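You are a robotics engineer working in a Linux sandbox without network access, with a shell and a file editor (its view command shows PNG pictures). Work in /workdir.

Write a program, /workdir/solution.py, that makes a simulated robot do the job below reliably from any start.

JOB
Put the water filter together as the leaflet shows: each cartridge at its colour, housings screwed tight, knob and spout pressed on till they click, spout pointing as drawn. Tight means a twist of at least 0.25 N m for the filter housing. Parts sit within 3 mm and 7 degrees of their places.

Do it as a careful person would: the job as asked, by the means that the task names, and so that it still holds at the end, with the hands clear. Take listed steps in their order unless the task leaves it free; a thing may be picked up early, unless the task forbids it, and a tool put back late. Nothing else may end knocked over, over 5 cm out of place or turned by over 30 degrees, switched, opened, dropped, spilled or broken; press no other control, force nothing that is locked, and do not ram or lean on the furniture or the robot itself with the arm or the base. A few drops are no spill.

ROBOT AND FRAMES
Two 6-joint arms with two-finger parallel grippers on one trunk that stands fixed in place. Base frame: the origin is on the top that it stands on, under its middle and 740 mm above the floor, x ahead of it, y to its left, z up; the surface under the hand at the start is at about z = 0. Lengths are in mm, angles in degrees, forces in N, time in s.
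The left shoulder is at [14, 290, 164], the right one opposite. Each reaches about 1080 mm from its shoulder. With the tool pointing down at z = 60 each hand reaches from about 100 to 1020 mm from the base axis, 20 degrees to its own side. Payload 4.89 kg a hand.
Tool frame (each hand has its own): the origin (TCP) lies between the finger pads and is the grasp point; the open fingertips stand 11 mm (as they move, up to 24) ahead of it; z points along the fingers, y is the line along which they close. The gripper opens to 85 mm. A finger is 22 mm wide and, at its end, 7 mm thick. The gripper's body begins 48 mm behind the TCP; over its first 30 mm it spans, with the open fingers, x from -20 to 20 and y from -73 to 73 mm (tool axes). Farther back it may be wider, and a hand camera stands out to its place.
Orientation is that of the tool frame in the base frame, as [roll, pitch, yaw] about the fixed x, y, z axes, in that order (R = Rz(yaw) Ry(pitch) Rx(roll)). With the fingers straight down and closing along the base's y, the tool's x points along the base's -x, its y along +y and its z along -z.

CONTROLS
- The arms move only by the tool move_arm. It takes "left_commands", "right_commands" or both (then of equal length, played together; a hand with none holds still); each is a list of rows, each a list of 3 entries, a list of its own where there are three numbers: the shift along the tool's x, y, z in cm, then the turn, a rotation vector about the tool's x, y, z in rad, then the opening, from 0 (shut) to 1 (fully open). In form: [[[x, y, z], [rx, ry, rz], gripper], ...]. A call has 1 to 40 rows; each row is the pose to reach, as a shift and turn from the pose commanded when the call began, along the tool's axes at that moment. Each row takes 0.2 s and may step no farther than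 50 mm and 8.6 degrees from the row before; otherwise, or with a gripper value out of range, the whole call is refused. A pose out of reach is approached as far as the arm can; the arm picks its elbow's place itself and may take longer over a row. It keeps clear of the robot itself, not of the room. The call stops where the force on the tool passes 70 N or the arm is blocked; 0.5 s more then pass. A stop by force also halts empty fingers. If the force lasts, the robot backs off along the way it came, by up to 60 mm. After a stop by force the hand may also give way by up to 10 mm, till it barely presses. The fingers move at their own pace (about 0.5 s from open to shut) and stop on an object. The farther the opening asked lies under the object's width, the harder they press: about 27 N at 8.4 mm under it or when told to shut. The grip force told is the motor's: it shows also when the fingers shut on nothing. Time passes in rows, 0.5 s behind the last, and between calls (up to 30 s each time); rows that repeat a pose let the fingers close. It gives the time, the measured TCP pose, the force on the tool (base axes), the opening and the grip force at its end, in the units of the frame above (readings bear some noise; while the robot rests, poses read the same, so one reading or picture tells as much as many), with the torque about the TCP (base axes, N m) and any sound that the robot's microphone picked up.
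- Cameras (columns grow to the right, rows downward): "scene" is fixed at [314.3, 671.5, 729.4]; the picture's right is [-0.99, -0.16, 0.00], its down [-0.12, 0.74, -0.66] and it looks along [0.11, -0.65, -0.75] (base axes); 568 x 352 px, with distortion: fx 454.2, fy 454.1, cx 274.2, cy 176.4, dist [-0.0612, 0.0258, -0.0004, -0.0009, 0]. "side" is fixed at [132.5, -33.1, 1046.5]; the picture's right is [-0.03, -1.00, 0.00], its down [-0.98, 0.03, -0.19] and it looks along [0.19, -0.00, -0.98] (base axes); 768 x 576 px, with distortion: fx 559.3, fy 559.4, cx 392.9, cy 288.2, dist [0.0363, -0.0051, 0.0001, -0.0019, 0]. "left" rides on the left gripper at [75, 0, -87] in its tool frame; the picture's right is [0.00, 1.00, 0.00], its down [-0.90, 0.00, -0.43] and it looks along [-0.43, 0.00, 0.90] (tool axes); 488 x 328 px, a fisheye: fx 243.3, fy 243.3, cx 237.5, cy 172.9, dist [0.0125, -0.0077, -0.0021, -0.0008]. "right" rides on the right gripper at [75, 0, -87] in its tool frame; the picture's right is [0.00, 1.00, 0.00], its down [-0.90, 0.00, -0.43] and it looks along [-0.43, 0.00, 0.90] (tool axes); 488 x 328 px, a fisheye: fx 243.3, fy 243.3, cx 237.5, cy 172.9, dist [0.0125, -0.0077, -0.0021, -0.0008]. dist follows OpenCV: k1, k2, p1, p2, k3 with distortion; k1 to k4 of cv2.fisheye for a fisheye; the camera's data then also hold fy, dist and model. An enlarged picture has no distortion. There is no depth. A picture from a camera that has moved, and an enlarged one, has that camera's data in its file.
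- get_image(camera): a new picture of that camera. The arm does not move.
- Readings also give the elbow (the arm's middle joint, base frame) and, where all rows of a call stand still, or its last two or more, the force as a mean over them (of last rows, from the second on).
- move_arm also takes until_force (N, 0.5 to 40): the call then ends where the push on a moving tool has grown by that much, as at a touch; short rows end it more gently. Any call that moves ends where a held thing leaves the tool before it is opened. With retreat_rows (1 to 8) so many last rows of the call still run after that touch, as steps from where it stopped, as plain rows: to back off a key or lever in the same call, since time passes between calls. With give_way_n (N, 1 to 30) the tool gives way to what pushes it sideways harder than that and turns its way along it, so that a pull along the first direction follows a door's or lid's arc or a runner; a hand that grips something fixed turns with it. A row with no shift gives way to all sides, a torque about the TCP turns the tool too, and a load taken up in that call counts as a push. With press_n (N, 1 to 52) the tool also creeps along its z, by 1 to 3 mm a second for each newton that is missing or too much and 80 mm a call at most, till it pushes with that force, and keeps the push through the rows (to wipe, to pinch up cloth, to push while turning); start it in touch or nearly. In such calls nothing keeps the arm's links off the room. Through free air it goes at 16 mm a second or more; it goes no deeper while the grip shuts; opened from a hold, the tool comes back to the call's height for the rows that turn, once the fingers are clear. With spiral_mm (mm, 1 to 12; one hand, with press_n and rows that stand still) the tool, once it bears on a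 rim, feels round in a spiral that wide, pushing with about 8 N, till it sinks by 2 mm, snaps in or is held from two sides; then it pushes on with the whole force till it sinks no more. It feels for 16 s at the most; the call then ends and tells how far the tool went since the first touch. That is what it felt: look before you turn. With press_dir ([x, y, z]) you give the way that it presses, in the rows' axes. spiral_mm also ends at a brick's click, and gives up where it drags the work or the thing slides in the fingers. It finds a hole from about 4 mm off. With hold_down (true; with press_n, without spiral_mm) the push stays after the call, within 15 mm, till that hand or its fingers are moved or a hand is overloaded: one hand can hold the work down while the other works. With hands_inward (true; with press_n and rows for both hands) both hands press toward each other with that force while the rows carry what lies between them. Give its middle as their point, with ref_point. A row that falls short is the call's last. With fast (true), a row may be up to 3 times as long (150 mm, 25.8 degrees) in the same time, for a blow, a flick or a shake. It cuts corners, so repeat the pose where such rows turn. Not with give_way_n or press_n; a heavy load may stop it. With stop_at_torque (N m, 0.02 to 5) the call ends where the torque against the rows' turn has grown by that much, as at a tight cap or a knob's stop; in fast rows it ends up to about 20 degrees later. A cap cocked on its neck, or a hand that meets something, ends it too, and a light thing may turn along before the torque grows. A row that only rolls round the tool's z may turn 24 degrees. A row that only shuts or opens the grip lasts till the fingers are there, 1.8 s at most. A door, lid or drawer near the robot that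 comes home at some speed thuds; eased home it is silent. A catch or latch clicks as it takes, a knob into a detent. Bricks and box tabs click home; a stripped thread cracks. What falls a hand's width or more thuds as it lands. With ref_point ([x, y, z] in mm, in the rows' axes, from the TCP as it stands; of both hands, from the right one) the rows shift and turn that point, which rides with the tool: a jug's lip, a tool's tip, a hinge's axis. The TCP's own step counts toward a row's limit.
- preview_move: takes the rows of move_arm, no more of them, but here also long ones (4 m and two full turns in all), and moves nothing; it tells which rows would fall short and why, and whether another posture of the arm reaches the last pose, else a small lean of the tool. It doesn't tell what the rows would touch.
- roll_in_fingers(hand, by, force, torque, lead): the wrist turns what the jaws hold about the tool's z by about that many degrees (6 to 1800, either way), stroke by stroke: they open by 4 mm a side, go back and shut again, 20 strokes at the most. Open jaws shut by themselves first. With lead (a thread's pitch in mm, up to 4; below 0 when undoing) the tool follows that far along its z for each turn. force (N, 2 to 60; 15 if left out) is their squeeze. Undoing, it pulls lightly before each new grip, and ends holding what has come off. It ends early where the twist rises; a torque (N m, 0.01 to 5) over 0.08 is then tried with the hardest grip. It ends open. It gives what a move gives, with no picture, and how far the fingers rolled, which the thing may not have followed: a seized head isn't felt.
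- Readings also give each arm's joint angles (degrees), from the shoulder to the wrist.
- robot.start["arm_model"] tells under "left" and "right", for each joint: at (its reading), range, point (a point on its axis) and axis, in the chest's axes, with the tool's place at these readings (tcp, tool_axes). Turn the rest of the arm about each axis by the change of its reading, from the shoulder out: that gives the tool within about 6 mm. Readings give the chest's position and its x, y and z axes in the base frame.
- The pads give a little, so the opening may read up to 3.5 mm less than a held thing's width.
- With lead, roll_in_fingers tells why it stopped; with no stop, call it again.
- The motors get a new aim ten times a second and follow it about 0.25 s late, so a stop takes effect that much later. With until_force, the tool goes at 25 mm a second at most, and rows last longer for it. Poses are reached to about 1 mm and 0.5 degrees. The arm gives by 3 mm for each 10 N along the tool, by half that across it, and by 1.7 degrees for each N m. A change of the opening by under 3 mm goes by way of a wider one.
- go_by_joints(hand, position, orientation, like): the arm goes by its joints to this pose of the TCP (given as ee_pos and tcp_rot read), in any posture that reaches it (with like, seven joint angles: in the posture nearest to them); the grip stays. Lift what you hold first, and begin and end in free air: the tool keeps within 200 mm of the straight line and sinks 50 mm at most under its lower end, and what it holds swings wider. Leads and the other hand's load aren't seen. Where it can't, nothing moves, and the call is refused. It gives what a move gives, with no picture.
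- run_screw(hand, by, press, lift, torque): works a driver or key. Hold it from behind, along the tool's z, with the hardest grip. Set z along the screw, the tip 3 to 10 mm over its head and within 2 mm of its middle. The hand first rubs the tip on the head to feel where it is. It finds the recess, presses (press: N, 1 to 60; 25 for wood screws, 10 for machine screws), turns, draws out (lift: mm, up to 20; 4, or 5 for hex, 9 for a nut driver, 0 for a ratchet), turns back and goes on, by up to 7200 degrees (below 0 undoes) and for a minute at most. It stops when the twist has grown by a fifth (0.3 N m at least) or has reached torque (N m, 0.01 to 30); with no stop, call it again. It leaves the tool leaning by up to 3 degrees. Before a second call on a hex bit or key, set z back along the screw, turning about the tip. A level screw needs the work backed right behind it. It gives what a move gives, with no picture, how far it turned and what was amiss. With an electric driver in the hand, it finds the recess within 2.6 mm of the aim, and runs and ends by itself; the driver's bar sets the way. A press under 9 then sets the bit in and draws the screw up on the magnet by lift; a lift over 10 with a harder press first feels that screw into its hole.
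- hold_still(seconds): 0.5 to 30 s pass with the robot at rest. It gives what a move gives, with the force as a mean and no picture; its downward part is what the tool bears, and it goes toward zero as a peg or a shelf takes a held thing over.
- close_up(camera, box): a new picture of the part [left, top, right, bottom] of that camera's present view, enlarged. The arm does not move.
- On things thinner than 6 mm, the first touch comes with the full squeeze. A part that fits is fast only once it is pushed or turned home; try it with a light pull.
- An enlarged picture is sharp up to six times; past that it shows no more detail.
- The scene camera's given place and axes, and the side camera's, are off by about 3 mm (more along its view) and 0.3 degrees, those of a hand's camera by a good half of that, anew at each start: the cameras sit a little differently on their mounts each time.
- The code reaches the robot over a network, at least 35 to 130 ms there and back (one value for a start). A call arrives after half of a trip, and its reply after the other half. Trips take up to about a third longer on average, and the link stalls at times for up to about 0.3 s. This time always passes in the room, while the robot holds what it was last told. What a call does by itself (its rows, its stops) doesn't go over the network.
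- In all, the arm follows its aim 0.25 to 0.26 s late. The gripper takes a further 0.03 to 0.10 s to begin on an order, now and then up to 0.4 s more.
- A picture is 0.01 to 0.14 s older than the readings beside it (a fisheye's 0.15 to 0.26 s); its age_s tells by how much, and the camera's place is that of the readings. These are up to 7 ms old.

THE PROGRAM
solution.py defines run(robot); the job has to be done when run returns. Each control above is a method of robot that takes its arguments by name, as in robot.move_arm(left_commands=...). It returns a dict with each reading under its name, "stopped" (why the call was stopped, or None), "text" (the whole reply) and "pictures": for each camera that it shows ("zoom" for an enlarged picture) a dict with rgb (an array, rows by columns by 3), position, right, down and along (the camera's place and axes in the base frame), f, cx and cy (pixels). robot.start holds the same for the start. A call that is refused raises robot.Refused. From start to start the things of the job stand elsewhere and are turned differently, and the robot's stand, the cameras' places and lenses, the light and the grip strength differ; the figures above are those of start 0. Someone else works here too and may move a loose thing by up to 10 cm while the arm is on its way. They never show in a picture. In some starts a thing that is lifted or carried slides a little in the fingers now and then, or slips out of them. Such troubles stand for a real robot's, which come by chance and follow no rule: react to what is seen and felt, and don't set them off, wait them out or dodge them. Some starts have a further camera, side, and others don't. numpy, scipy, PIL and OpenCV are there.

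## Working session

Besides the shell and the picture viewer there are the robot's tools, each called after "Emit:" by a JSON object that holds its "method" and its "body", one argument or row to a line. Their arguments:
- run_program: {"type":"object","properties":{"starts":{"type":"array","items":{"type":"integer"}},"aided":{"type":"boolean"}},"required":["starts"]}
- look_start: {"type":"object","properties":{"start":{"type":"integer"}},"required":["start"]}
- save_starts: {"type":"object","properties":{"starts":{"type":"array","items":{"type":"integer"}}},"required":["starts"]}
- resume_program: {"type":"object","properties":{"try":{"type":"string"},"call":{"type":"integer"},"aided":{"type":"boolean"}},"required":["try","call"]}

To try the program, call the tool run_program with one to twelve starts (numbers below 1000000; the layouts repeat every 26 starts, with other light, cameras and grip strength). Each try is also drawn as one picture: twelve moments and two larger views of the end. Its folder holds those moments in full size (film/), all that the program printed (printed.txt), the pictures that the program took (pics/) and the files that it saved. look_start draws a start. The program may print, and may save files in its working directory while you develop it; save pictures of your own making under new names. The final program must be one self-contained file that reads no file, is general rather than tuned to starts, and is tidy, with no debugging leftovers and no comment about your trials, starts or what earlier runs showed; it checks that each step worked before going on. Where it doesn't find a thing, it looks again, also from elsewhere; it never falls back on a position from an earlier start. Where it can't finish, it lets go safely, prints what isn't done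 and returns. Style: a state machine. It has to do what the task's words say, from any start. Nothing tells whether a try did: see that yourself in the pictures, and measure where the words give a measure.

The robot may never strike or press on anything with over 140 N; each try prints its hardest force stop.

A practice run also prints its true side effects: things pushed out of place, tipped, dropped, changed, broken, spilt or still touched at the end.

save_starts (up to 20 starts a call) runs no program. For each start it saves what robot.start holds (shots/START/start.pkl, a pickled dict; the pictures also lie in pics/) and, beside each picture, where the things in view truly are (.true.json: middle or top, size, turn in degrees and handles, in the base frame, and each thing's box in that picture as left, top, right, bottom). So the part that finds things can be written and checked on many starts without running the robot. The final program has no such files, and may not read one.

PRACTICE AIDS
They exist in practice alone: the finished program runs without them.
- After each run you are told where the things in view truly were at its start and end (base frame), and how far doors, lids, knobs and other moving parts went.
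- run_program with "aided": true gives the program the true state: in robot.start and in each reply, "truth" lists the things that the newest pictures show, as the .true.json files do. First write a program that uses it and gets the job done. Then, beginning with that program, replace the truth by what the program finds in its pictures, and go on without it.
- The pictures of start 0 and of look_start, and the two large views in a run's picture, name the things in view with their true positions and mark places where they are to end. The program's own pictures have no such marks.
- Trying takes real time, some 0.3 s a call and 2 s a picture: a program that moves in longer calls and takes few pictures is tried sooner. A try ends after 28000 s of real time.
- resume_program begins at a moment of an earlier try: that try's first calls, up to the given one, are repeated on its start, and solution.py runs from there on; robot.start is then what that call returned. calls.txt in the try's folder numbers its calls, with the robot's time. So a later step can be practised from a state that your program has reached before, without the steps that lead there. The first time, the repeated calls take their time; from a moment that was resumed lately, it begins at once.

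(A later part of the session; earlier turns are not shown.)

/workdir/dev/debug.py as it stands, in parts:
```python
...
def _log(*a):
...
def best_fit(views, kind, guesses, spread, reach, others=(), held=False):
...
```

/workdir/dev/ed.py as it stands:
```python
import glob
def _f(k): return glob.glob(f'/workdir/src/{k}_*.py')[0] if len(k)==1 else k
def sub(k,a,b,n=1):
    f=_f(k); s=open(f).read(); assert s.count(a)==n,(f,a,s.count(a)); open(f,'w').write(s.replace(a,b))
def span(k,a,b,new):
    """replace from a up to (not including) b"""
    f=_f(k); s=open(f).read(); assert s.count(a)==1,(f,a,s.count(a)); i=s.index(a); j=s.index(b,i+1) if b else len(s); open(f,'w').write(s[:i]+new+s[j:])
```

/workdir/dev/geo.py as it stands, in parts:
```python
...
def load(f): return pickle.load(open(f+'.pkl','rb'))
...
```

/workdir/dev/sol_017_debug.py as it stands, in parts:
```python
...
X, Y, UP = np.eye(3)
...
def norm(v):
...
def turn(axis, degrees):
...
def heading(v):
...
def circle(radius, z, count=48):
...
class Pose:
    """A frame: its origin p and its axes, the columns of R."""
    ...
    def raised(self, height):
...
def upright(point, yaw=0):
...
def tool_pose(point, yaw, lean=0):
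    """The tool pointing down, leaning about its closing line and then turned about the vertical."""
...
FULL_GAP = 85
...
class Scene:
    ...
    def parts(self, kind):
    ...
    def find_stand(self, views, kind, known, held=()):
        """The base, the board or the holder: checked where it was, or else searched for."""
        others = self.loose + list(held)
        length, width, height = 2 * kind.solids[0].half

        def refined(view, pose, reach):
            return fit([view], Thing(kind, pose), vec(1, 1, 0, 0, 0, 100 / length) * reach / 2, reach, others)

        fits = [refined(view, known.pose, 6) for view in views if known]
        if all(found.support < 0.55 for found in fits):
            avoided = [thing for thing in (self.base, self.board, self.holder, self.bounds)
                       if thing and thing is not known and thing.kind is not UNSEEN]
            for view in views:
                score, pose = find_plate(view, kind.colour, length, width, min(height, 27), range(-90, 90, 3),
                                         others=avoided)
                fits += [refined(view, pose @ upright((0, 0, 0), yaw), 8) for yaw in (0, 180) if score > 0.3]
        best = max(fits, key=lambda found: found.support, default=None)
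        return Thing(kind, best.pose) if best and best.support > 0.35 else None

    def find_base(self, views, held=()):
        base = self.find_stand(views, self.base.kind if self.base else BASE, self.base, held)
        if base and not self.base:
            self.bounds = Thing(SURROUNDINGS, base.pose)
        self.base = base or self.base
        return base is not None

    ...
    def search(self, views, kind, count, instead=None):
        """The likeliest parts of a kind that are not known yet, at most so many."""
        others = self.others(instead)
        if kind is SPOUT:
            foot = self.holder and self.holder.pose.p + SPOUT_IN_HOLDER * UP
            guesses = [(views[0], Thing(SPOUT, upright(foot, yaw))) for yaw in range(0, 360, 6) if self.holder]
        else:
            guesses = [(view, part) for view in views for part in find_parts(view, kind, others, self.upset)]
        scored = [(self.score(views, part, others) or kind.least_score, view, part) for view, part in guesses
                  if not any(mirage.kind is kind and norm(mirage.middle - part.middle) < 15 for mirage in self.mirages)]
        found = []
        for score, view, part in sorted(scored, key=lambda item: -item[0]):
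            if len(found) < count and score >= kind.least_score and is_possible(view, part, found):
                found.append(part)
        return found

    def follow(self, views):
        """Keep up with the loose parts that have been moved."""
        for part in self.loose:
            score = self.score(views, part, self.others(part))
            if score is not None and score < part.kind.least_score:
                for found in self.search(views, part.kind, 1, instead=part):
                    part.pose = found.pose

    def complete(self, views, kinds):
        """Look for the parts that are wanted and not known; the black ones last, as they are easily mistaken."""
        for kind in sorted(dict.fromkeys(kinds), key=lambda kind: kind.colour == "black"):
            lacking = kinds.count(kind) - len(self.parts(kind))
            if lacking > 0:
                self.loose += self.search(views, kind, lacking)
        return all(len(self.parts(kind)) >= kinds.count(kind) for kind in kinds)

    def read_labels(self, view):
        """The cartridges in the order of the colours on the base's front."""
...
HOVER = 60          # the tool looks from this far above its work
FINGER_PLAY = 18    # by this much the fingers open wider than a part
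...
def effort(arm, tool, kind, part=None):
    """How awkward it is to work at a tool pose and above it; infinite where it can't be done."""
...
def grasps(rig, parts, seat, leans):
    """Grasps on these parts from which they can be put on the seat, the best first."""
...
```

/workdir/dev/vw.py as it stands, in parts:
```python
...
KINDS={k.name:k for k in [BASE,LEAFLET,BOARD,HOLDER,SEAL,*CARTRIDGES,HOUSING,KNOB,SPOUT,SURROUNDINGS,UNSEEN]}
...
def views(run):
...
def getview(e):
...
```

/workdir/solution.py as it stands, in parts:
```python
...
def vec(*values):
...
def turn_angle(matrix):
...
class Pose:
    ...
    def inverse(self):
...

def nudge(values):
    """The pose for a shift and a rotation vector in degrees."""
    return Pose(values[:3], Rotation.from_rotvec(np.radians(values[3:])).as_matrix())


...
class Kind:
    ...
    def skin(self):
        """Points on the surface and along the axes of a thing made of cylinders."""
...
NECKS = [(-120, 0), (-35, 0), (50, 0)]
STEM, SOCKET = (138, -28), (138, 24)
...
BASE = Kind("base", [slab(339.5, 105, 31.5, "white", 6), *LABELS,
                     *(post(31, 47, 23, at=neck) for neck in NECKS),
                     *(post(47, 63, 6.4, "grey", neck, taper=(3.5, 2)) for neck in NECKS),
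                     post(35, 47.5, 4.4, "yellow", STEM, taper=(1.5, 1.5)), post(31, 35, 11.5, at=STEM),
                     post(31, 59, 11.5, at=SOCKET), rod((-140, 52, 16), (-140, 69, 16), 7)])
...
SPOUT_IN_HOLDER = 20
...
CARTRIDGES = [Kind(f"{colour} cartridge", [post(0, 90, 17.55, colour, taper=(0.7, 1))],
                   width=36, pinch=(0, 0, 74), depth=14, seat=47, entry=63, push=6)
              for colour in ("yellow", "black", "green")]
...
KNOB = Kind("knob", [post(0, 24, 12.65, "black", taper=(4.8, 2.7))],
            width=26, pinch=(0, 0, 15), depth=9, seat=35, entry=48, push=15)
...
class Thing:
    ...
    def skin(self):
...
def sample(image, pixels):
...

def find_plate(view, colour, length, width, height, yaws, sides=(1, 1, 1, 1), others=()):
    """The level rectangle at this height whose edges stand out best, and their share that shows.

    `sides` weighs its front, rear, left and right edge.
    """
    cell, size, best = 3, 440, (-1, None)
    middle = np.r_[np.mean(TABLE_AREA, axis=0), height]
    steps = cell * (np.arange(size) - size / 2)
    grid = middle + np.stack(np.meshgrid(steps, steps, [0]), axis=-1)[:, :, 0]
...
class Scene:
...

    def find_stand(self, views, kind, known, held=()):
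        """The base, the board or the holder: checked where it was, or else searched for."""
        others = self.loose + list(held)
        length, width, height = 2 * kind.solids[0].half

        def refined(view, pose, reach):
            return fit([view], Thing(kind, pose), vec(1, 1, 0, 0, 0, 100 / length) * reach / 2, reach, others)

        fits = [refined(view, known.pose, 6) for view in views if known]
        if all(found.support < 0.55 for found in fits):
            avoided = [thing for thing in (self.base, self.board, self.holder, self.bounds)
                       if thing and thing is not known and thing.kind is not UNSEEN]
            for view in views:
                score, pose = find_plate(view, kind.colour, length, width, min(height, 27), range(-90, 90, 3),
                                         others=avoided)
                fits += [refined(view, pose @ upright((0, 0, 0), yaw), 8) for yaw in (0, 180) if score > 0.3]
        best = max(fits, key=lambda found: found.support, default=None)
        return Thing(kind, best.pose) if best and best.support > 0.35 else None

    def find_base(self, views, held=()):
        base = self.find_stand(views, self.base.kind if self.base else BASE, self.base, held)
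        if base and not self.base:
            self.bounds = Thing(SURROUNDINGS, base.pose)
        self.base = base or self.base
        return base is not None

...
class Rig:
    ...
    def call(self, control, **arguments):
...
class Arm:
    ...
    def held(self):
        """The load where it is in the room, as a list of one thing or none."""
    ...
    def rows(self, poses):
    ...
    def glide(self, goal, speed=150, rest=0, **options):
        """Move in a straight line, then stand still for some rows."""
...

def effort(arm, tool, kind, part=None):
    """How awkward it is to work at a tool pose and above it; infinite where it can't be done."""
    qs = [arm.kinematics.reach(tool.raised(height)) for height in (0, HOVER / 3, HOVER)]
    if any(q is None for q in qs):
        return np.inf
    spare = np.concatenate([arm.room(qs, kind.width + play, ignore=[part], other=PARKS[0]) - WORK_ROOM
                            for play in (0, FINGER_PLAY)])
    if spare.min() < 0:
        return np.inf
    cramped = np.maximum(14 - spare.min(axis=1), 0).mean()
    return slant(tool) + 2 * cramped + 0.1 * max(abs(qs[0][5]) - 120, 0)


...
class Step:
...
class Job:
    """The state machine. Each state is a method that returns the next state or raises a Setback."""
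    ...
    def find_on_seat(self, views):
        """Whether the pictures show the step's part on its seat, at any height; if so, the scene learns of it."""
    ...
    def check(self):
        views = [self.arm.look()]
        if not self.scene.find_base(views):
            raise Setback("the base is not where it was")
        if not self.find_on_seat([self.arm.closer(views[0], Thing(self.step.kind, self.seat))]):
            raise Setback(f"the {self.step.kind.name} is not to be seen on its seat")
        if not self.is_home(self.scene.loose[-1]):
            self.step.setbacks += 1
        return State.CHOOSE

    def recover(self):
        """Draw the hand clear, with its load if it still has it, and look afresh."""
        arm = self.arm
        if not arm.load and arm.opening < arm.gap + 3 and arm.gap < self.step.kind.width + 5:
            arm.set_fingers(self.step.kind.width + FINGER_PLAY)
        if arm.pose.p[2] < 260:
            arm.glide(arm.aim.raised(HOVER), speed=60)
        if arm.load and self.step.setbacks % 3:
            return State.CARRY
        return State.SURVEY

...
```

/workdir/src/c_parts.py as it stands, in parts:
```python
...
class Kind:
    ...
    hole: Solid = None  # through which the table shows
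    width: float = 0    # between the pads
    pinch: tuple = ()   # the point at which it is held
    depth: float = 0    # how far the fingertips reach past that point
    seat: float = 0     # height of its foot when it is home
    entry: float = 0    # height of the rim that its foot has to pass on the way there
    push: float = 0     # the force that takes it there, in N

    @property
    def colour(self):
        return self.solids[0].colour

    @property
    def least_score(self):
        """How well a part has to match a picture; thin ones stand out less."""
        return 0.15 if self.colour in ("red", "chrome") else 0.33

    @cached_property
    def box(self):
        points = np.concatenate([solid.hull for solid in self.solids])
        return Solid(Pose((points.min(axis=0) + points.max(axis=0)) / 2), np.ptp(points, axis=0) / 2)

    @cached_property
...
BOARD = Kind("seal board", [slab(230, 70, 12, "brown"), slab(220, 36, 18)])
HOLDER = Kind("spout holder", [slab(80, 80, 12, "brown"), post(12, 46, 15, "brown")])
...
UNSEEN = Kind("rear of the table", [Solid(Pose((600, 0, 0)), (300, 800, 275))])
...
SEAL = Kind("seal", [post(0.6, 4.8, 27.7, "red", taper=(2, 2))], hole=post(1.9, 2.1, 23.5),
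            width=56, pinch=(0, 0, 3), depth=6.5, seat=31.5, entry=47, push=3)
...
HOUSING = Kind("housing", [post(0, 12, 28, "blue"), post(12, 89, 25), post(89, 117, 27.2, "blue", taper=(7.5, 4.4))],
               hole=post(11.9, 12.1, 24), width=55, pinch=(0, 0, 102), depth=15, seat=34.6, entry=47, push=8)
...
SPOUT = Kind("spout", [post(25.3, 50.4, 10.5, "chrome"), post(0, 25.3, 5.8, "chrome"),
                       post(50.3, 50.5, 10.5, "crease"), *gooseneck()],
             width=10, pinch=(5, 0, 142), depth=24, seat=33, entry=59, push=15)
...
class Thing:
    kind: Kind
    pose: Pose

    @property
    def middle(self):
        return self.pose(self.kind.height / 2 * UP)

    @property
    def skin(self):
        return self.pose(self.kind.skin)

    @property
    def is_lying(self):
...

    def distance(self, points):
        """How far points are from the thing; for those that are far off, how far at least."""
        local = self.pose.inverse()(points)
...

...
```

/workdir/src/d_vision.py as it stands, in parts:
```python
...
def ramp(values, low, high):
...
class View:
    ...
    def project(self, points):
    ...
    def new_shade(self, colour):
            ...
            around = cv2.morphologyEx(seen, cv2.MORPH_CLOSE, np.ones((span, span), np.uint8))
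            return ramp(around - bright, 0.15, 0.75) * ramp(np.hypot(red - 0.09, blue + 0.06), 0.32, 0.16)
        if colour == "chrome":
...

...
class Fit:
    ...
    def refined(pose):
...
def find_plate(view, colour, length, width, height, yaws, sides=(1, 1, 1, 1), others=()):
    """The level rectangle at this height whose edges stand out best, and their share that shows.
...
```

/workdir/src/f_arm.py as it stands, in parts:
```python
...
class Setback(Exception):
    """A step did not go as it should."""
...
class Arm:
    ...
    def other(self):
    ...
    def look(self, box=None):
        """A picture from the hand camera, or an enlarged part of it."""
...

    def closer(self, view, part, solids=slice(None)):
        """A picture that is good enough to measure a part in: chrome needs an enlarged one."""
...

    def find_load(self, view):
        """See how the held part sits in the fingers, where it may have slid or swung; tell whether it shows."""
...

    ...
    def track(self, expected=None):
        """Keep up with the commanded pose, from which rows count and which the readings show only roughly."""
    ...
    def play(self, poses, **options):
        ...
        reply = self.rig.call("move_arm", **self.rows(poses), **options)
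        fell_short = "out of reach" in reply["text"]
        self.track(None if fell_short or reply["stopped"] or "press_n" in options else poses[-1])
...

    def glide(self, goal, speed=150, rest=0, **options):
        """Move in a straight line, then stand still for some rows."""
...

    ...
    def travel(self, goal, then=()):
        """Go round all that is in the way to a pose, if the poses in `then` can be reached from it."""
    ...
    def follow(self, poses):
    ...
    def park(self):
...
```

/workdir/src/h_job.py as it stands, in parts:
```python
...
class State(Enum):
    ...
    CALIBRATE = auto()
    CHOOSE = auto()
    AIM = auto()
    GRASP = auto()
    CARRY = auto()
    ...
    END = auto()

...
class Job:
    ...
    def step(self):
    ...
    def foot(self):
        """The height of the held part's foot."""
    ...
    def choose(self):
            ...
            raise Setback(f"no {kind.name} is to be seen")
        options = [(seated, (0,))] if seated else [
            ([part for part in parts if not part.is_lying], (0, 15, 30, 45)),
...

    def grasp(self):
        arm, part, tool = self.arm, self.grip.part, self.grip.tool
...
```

```bash
cd /workdir/dev
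python3 - <<'EOF'
from ed import *
sub('d','''            return ramp(around - bright, 0.15, 0.75) * ramp(np.hypot(red - 0.09, blue + 0.06), 0.32, 0.16)''',
'''            darkness = np.maximum(around - bright - 0.1, 0) / 0.8   # it goes on past 1, to stand out in a shadow
            return darkness * ramp(np.hypot(red - 0.09, blue + 0.06), 0.32, 0.16)''')
sub('c','''    pose: Pose

    @property
    def middle''','''    pose: Pose
    has_fallen: bool = False    # so that it may rest askew
    is_inspected: bool = False  # so that its top is told from its foot

    @property
    def middle''')
sub('c','''    def distance(self, points):
        """How far points are from the thing''','''    @property
    def reversed_pose(self):
        """Its pose if its ends were the other way round."""
        return self.pose @ Pose(self.kind.height * UP, turn(X, 180))

    def distance(self, points):
        """How far points are from the thing''')
span('e','''        fits = [refined(view, known.pose, 6)''','''    def find_base''','''        def best(fits):
            return max(fits, key=lambda found: found.support, default=Fit(None, None))

        found = best(refined(view, known.pose, 6) for view in views if known)
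        if found.support < 0.55:
            avoided = [thing for thing in (self.base, self.board, self.holder, self.bounds)
                       if thing and thing is not known and thing.kind is not UNSEEN]
            fits = []
            for view in views:
                score, pose = find_plate(view, kind.colour, length, width, min(height, 27), range(-90, 90, 3),
                                         others=avoided)
                poses = [pose, pose @ upright((0, 0, 0), 180)]
                if known:
                    poses = [max(poses, key=lambda pose: pose.R[:, 0] @ known.pose.R[:, 0])]
                fits += [refined(view, pose, 8) for pose in poses if score > 0.3]
            if best(fits).support > found.support + 0.1:
                found = best(fits)
        return Thing(kind, found.pose) if found.support > 0.35 else None

''')
sub('e','''                found.append(part)
        return found''','''                found.append(Thing(kind, part.pose, has_fallen=self.upset))
        return found''')
span('e','''        for part in self.loose:
            score = self.score(views, part, self.others(part))''','''    def complete''','''        for part in self.loose:
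            others = self.others(part)
            score = self.score(views, part, others)
            if score is not None and score < part.kind.least_score:
                for found in self.search(views, part.kind, 1, instead=part):
                    is_near = self.upset or norm(found.pose.p - part.pose.p) < 130
                    if is_near and (self.score(views, found, others) or 0) > 1.4 * score:
                        part.pose, part.has_fallen, part.is_inspected = found.pose, found.has_fallen, False

    def dismiss(self, part):
        """Forget a part that seems not to be one, and don't be taken in by it again."""
        self.loose.remove(part)
        self.mirages.append(part)

''')
span('f','''        fell_short = "out of reach" in reply["text"]''','''    def glide''','''        fell_short, is_lost = "out of reach" in reply["text"], "left the tool" in reply["text"]
        self.track(None if fell_short or reply["stopped"] or "press_n" in options else poses[-1])
        if self.load and (is_lost or self.gap < self.load.kind.width - 5):
            name, self.load = self.load.kind.name, None
            self.rig.scene.upset = True
            raise Setback(f"the {name} slipped out of the fingers")
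        if fell_short or reply["stopped"] and not options and not is_lost:
            raise Setback(f"the {self.side} arm did not get to its goal: {reply['stopped'] or 'out of reach'}")
        return reply

''')
span('f','''    def closer(self''','''    def find_load''','''    def zoom(self, view, points):
        """An enlarged picture of the part of a view that shows these points."""
        pixels = view.project(points)
        middle, half = (pixels.min(axis=0) + pixels.max(axis=0)) / 2, np.ptp(pixels, axis=0).max() / 2 + 25
        middle = np.clip(middle, 40, view.size - 40)
        return self.look(np.clip([middle - half, middle + half], 0, view.size).round().astype(int).ravel().tolist())

    def closer(self, view, part, solids=slice(None)):
        """A picture that is good enough to measure a part in: chrome needs an enlarged one."""
        if part.kind.colour != "chrome":
            return view
        return self.zoom(view, part.pose(np.concatenate([solid.hull for solid in part.kind.solids[solids]])))

''')
sub('h','''    CHOOSE = auto()
''','''    CHOOSE = auto()
    INSPECT = auto()
''')
span('h','''        options = [(seated, (0,))] if seated else [''','''    def grasp(self)''','''        lying = [part for part in parts if part.is_lying]
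        if not seated and not all(part.is_inspected for part in lying):
            return State.INSPECT
        options = [(seated, (0,))] if seated else [
            (lying, (45, 60, 30)), ([part for part in parts if not part.is_lying], (0, 15, 30, 45))]
        for candidates, leans in options:
            for self.grip in grasps(self.rig, candidates, self.seat, leans):
                self.arm = self.grip.arm
                self.arm.other.park()
                self.arm.opening = min(kind.width + FINGER_PLAY, FULL_GAP)
                if self.arm.travel(self.grip.tool.raised(HOVER), then=[self.grip.tool]):
                    return State.AIM
        for part in parts:
            self.scene.dismiss(part)
        raise Setback(f"no hand can reach the {kind.name}")

    def inspect(self):
        """Look at one end of a part that has fallen over, to tell its top from its foot."""
        scene, kind = self.scene, self.step.kind
        part = next(part for part in scene.parts(kind) if part.is_lying and not part.is_inspected)
        arms = sorted(self.rig.arms, key=lambda arm: norm(arm.kinematics.base - part.middle))
        for lean, self.arm, end in product((20, 0), arms, (part.pose, part.reversed_pose)):
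            self.arm.other.park()
            self.arm.opening = FULL_GAP
            tool = tool_pose(end.p + (kind.width / 2 + 45) * UP, heading(end.axis), lean)
            if effort(self.arm, tool, kind) < np.inf and self.arm.travel(tool):
                break
        else:
            scene.dismiss(part)
            raise Setback(f"no camera gets a view of the fallen {kind.name}")
        view = self.arm.look()
        if not scene.measure(view, part, self.arm.closer(view, part)):
            return State.CHOOSE
        if kind not in (HOUSING, SPOUT):
            near = min(part.pose, part.reversed_pose, key=lambda end: norm(end.p - view.pose.p))
            zoom = self.arm.zoom(view, near(circle(kind.width / 2, 0)))
            part.pose = near if shows_hole(zoom, kind, near) else Thing(kind, near).reversed_pose
        part.is_inspected = True
        return State.CHOOSE

    def aim(self):
        """Look at the part from close by, and find its place exactly."""
        scene, part, expected = self.scene, self.grip.part, self.grip.tool
        view = self.arm.look()
        if part.kind is SEAL:
            scene.board = scene.find_stand([view], BOARD, scene.board) or scene.board
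        if part.kind is SPOUT:
            scene.holder = scene.find_stand([view], HOLDER, scene.holder) or scene.holder
        scene.follow([view])
        if is_close(self.grip.tool, expected) and not scene.measure(self.arm.closer(view, part), part):
            raise Setback(f"the {part.kind.name} is not where it was seen")
        if is_close(self.grip.tool, expected) and effort(self.arm, self.grip.tool, part.kind, part, 2) < np.inf:
            return State.GRASP
        self.step.setbacks += 0.25
        return State.CHOOSE

''')
EOF
```

```text
(no output)
```

```bash
cd /workdir/dev && python3 - <<'EOF'
from ed import *
sub('e','''    def dismiss(self, part):''','''    def measure(self, part, view, closer):
        """Find a part's pose exactly, from a close view and its enlargement. If it is not there, forget it."""
        kind, others = part.kind, self.others(part)
        guesses, spread, reach = [part.pose], (4, 4, 0, 0, 0, 0), 8
        if part.is_lying or part.has_fallen and kind is SEAL:
            guesses += [part.tipped(sign * axis, 12) for axis in (X, Y) for sign in (1, -1)]
            guesses += [part.reversed_pose] * (kind is HOUSING and not part.is_inspected)
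            spread = (4, 4, 3, 5, 5, 5)
        elif kind is SPOUT:
            is_in_holder = self.holder and self.holder.distance(part.pose.p[None])[0] < 0
            foot = self.holder.pose.p + SPOUT_IN_HOLDER * UP if is_in_holder else part.pose.p
            guesses = [upright(foot, heading(part.pose.R[:, 0]) + yaw) for yaw in (0, -5, 5, -10, 10)]
            spread, reach = (1.5, 1.5, 0, 0, 0, 3), 4
        found = best_fit([closer], kind, guesses, spread, reach, others)
        if found.support < 0.25 or (self.score([view], Thing(kind, found.pose), others) or 1) < kind.least_score:
            self.dismiss(part)
            return False
        part.pose = found.pose
        return True

    def dismiss(self, part):''')
sub('c','''    def distance(self, points):
        """How far points are from the thing''','''    def tipped(self, axis, degrees):
        """Its pose if it were turned about one of its own axes, with its lowest point kept as low."""
        pivot = Pose(self.kind.height / 2 * UP)
        pose = self.pose @ pivot @ Pose(R=turn(axis, degrees)) @ pivot.inverse()
        return pose.raised(self.skin[:, 2].min() - pose(self.kind.skin)[:, 2].min())

    def distance(self, points):
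        """How far points are from the thing''')
sub('a','''def nudge(values):''','''def is_close(a, b):
    return norm(a.p - b.p) < 15 and turn_angle(a.R.T @ b.R) < 10


def nudge(values):''')
sub('d','''def find_plate(view''','''def shows_hole(view, end, radius):
    """Whether the round end of a part has a hole: its middle then differs from the ring around it."""
    middle, ring = (sample(view.light, view.project(end(circle(share * radius, 0)))[None])[0] for share in (0.25, 0.72))
    return np.median(norm(middle - ring)) > 0.2


def find_plate(view''')
sub('g','''def effort(arm, tool, kind, part=None):''','''def effort(arm, tool, kind, part=None, slack=0):''')
sub('g','''    if spare.min() < 0:''','''    if spare.min() < -slack:''')
sub('h','''        for part in parts:
            self.scene.dismiss(part)
''','''        if len(parts) == 1 and not seated:
            self.scene.dismiss(parts[0])
''')
span('h','''        else:
            scene.dismiss(part)''','''    def aim(self)''','''        view = self.arm.look()
        if not scene.measure(part, view, self.arm.closer(view, part)):
            raise Setback(f"the fallen {kind.name} is not where it was seen")
        if kind not in (HOUSING, SPOUT):
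            near = min(part.pose, part.reversed_pose, key=lambda end: norm(end.p - view.pose.p))
            zoom = self.arm.zoom(view, near(circle(kind.width / 2, 0)))
            part.pose = near if shows_hole(zoom, near, kind.width / 2) else Thing(kind, near).reversed_pose
        part.is_inspected = True
        return State.CHOOSE

''')
sub('h','''                break
        view = self.arm.look()
        if not scene.measure(part''','''                break
        else:
            part.is_inspected = True
            return State.CHOOSE
        view = self.arm.look()
        if not scene.measure(part''')
sub('h','''not scene.measure(self.arm.closer(view, part), part):''','''not scene.measure(part, view, self.arm.closer(view, part)):''')
sub('h','''effort(self.arm, self.grip.tool, part.kind, part, 2)''','''effort(self.arm, self.grip.tool, part.kind, part, slack=2)''')
sub('h','''        views = [self.arm.look()]
        if not self.scene.find_base(views):
            raise Setback("the base is not where it was")
        if not self.find_on_seat([self.arm.closer(views[0], Thing(self.step.kind, self.seat))]):''','''        view = self.arm.look()
        if not self.scene.find_base([view], [Thing(self.step.kind, self.seat)]):
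            raise Setback("the base is not where it was")
        if not self.find_on_seat([self.arm.closer(view, Thing(self.step.kind, self.seat))]):''')
sub('h','''        if not arm.load and arm.opening < arm.gap + 3 and arm.gap < self.step.kind.width + 5:''','''        if not arm.load and arm.opening < self.step.kind.width + 5:''')
sub('e','''    def find_stand(self, views, kind, known, held=()):
        """The base, the board or the holder: checked where it was, or else searched for."""
        others = self.loose + list(held)''','''    def find_stand(self, views, kind, known, in_front=()):
        """The base, the board or the holder: checked where it was, or else searched for."""
        others = self.loose + list(in_front)''')
sub('e','''    def find_base(self, views, held=()):
        base = self.find_stand(views, self.base.kind if self.base else BASE, self.base, held)''','''    def find_base(self, views, in_front=()):
        base = self.find_stand(views, self.base.kind if self.base else BASE, self.base, in_front)''')
EOF
cat > x_drop.py <<'EOF'


def _setup(J):
    import zlib
    rng = np.random.default_rng(zlib.crc32(J.rig.robot.start['pictures']['scene']['rgb'].tobytes()) + _SALT)
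    plan = _PLANS[rng.integers(len(_PLANS))]
    def steps(c):
        S = {'s': [Step(SEAL, n) for n in NECKS], 'c': [Step(*p) for p in zip(c, NECKS)], 'h': [Step(HOUSING, n) for n in NECKS],
             'k': [Step(KNOB, STEM)], 'p': [Step(SPOUT, SOCKET)]}
        return [s for k in plan for s in S[k.lower()]]
    Job.leaflet_steps = staticmethod(steps); J.steps = steps(CARTRIDGES)
    letter = lambda k: 'S' if k is SEAL else 'H' if k is HOUSING else 'K' if k is KNOB else 'P' if k is SPOUT else 'C'
    done = set(); follow = Arm.follow; print('plan', plan)
    def follow2(arm, poses):
        if not arm.load or id(J.step) in done or letter(J.step.kind) not in plan: return follow(arm, poses)
        done.add(id(J.step)); _KEEP.append(J.step)
        k = 0 if rng.random() < 0.55 else int(rng.integers(1, len(poses) + 1))
        if k: follow(arm, poses[:k])
        a = rng.uniform(0, 6.3); tip = rng.uniform(4, 16) if J.step.kind is not KNOB else rng.uniform(10, 32)
        arm.glide(Pose(arm.aim.p, turn(vec(np.cos(a), np.sin(a), 0), tip) @ arm.aim.R))
        _log('DROP', J.step.kind.name, 'at', arm.held[0].pose.p, 'row', k, 'of', len(poses)); print('DROP', J.step.kind.name, arm.held[0].pose.p.round())
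        arm.opening = arm.load.kind.width + 8
        arm.rig.call('move_arm', **arm.rows([arm.aim] * 3))
        arm.load = None; J.scene.upset = True; arm.track()
        raise Setback('dropped on purpose')
    Arm.follow = follow2
_KEEP = []
EOF
echo "_SALT, _PLANS = 0, ['CK', 'CK', 'CK', 'SK', 'H']" > x_cfg.py
cd .. && dev/build.sh dev/debug.py dev/x_drop.py dev/x_cfg.py; cat dev/build.sh; python3 -m pyflakes solution.py 2>&1 | head; python3 -c "import solution"; export OMP_NUM_THREADS=1; cat > dev/t2.py <<'EOF'
from vw import *
for run,i in [('019_start9',29),('019_start9',46),('019_start11',43),('019_start14',46)]:
    E=views(run); e=E[i]; v=getview(e); S=scene(e); k=KINDS[e['fits'][-1][0]]
    if k is HOLDER: k=SPOUT
    p=min(S.parts(k),key=lambda p:norm(p.middle-v.tool.p)); p.has_fallen=True; a=p.pose
    bf=G['best_fit']
    def b2(*a,**k): f=bf(*a,**k); print('  sup %.2f'%f.support,end=' '); return f
    G['best_fit']=b2
    ok=S.measure(p,v,getview(E[i+1]) if k is SPOUT else v); G['best_fit']=bf
    print(run,i,k.name,ok,p.middle,p.pose.tilt,[t['centre'] for t in e['truth'] if norm(p.middle-t['centre'])<40])
EOF
python3 dev/t2.py
```

```text
1788 solution.py
#!/bin/bash
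# usage: dev/build.sh [extra files]
cd /workdir; cat src/*.py "$@" > solution.py; python3 -m py_compile solution.py && wc -l solution.py
python3.13: No module named pyflakes
  sup 0.45 019_start9 29 black cartridge True [361.56 309.57  16.54] 88.87909705609108 [[361.0, 309.0, 18.0]]
  sup 0.41 019_start9 46 black cartridge True [360.89 309.88  16.43] 90.37212088600208 [[361.0, 309.0, 18.0]]
  sup 0.75 019_start11 43 knob True [256.55 -56.19  12.  ] 0.0 [[256.0, -55.0, 12.0]]
  sup 0.63 019_start14 46 spout True [ 498.41 -331.3   100.45] 8.537736462515939e-07 [[500.0, -359.0, 101.0]]
```

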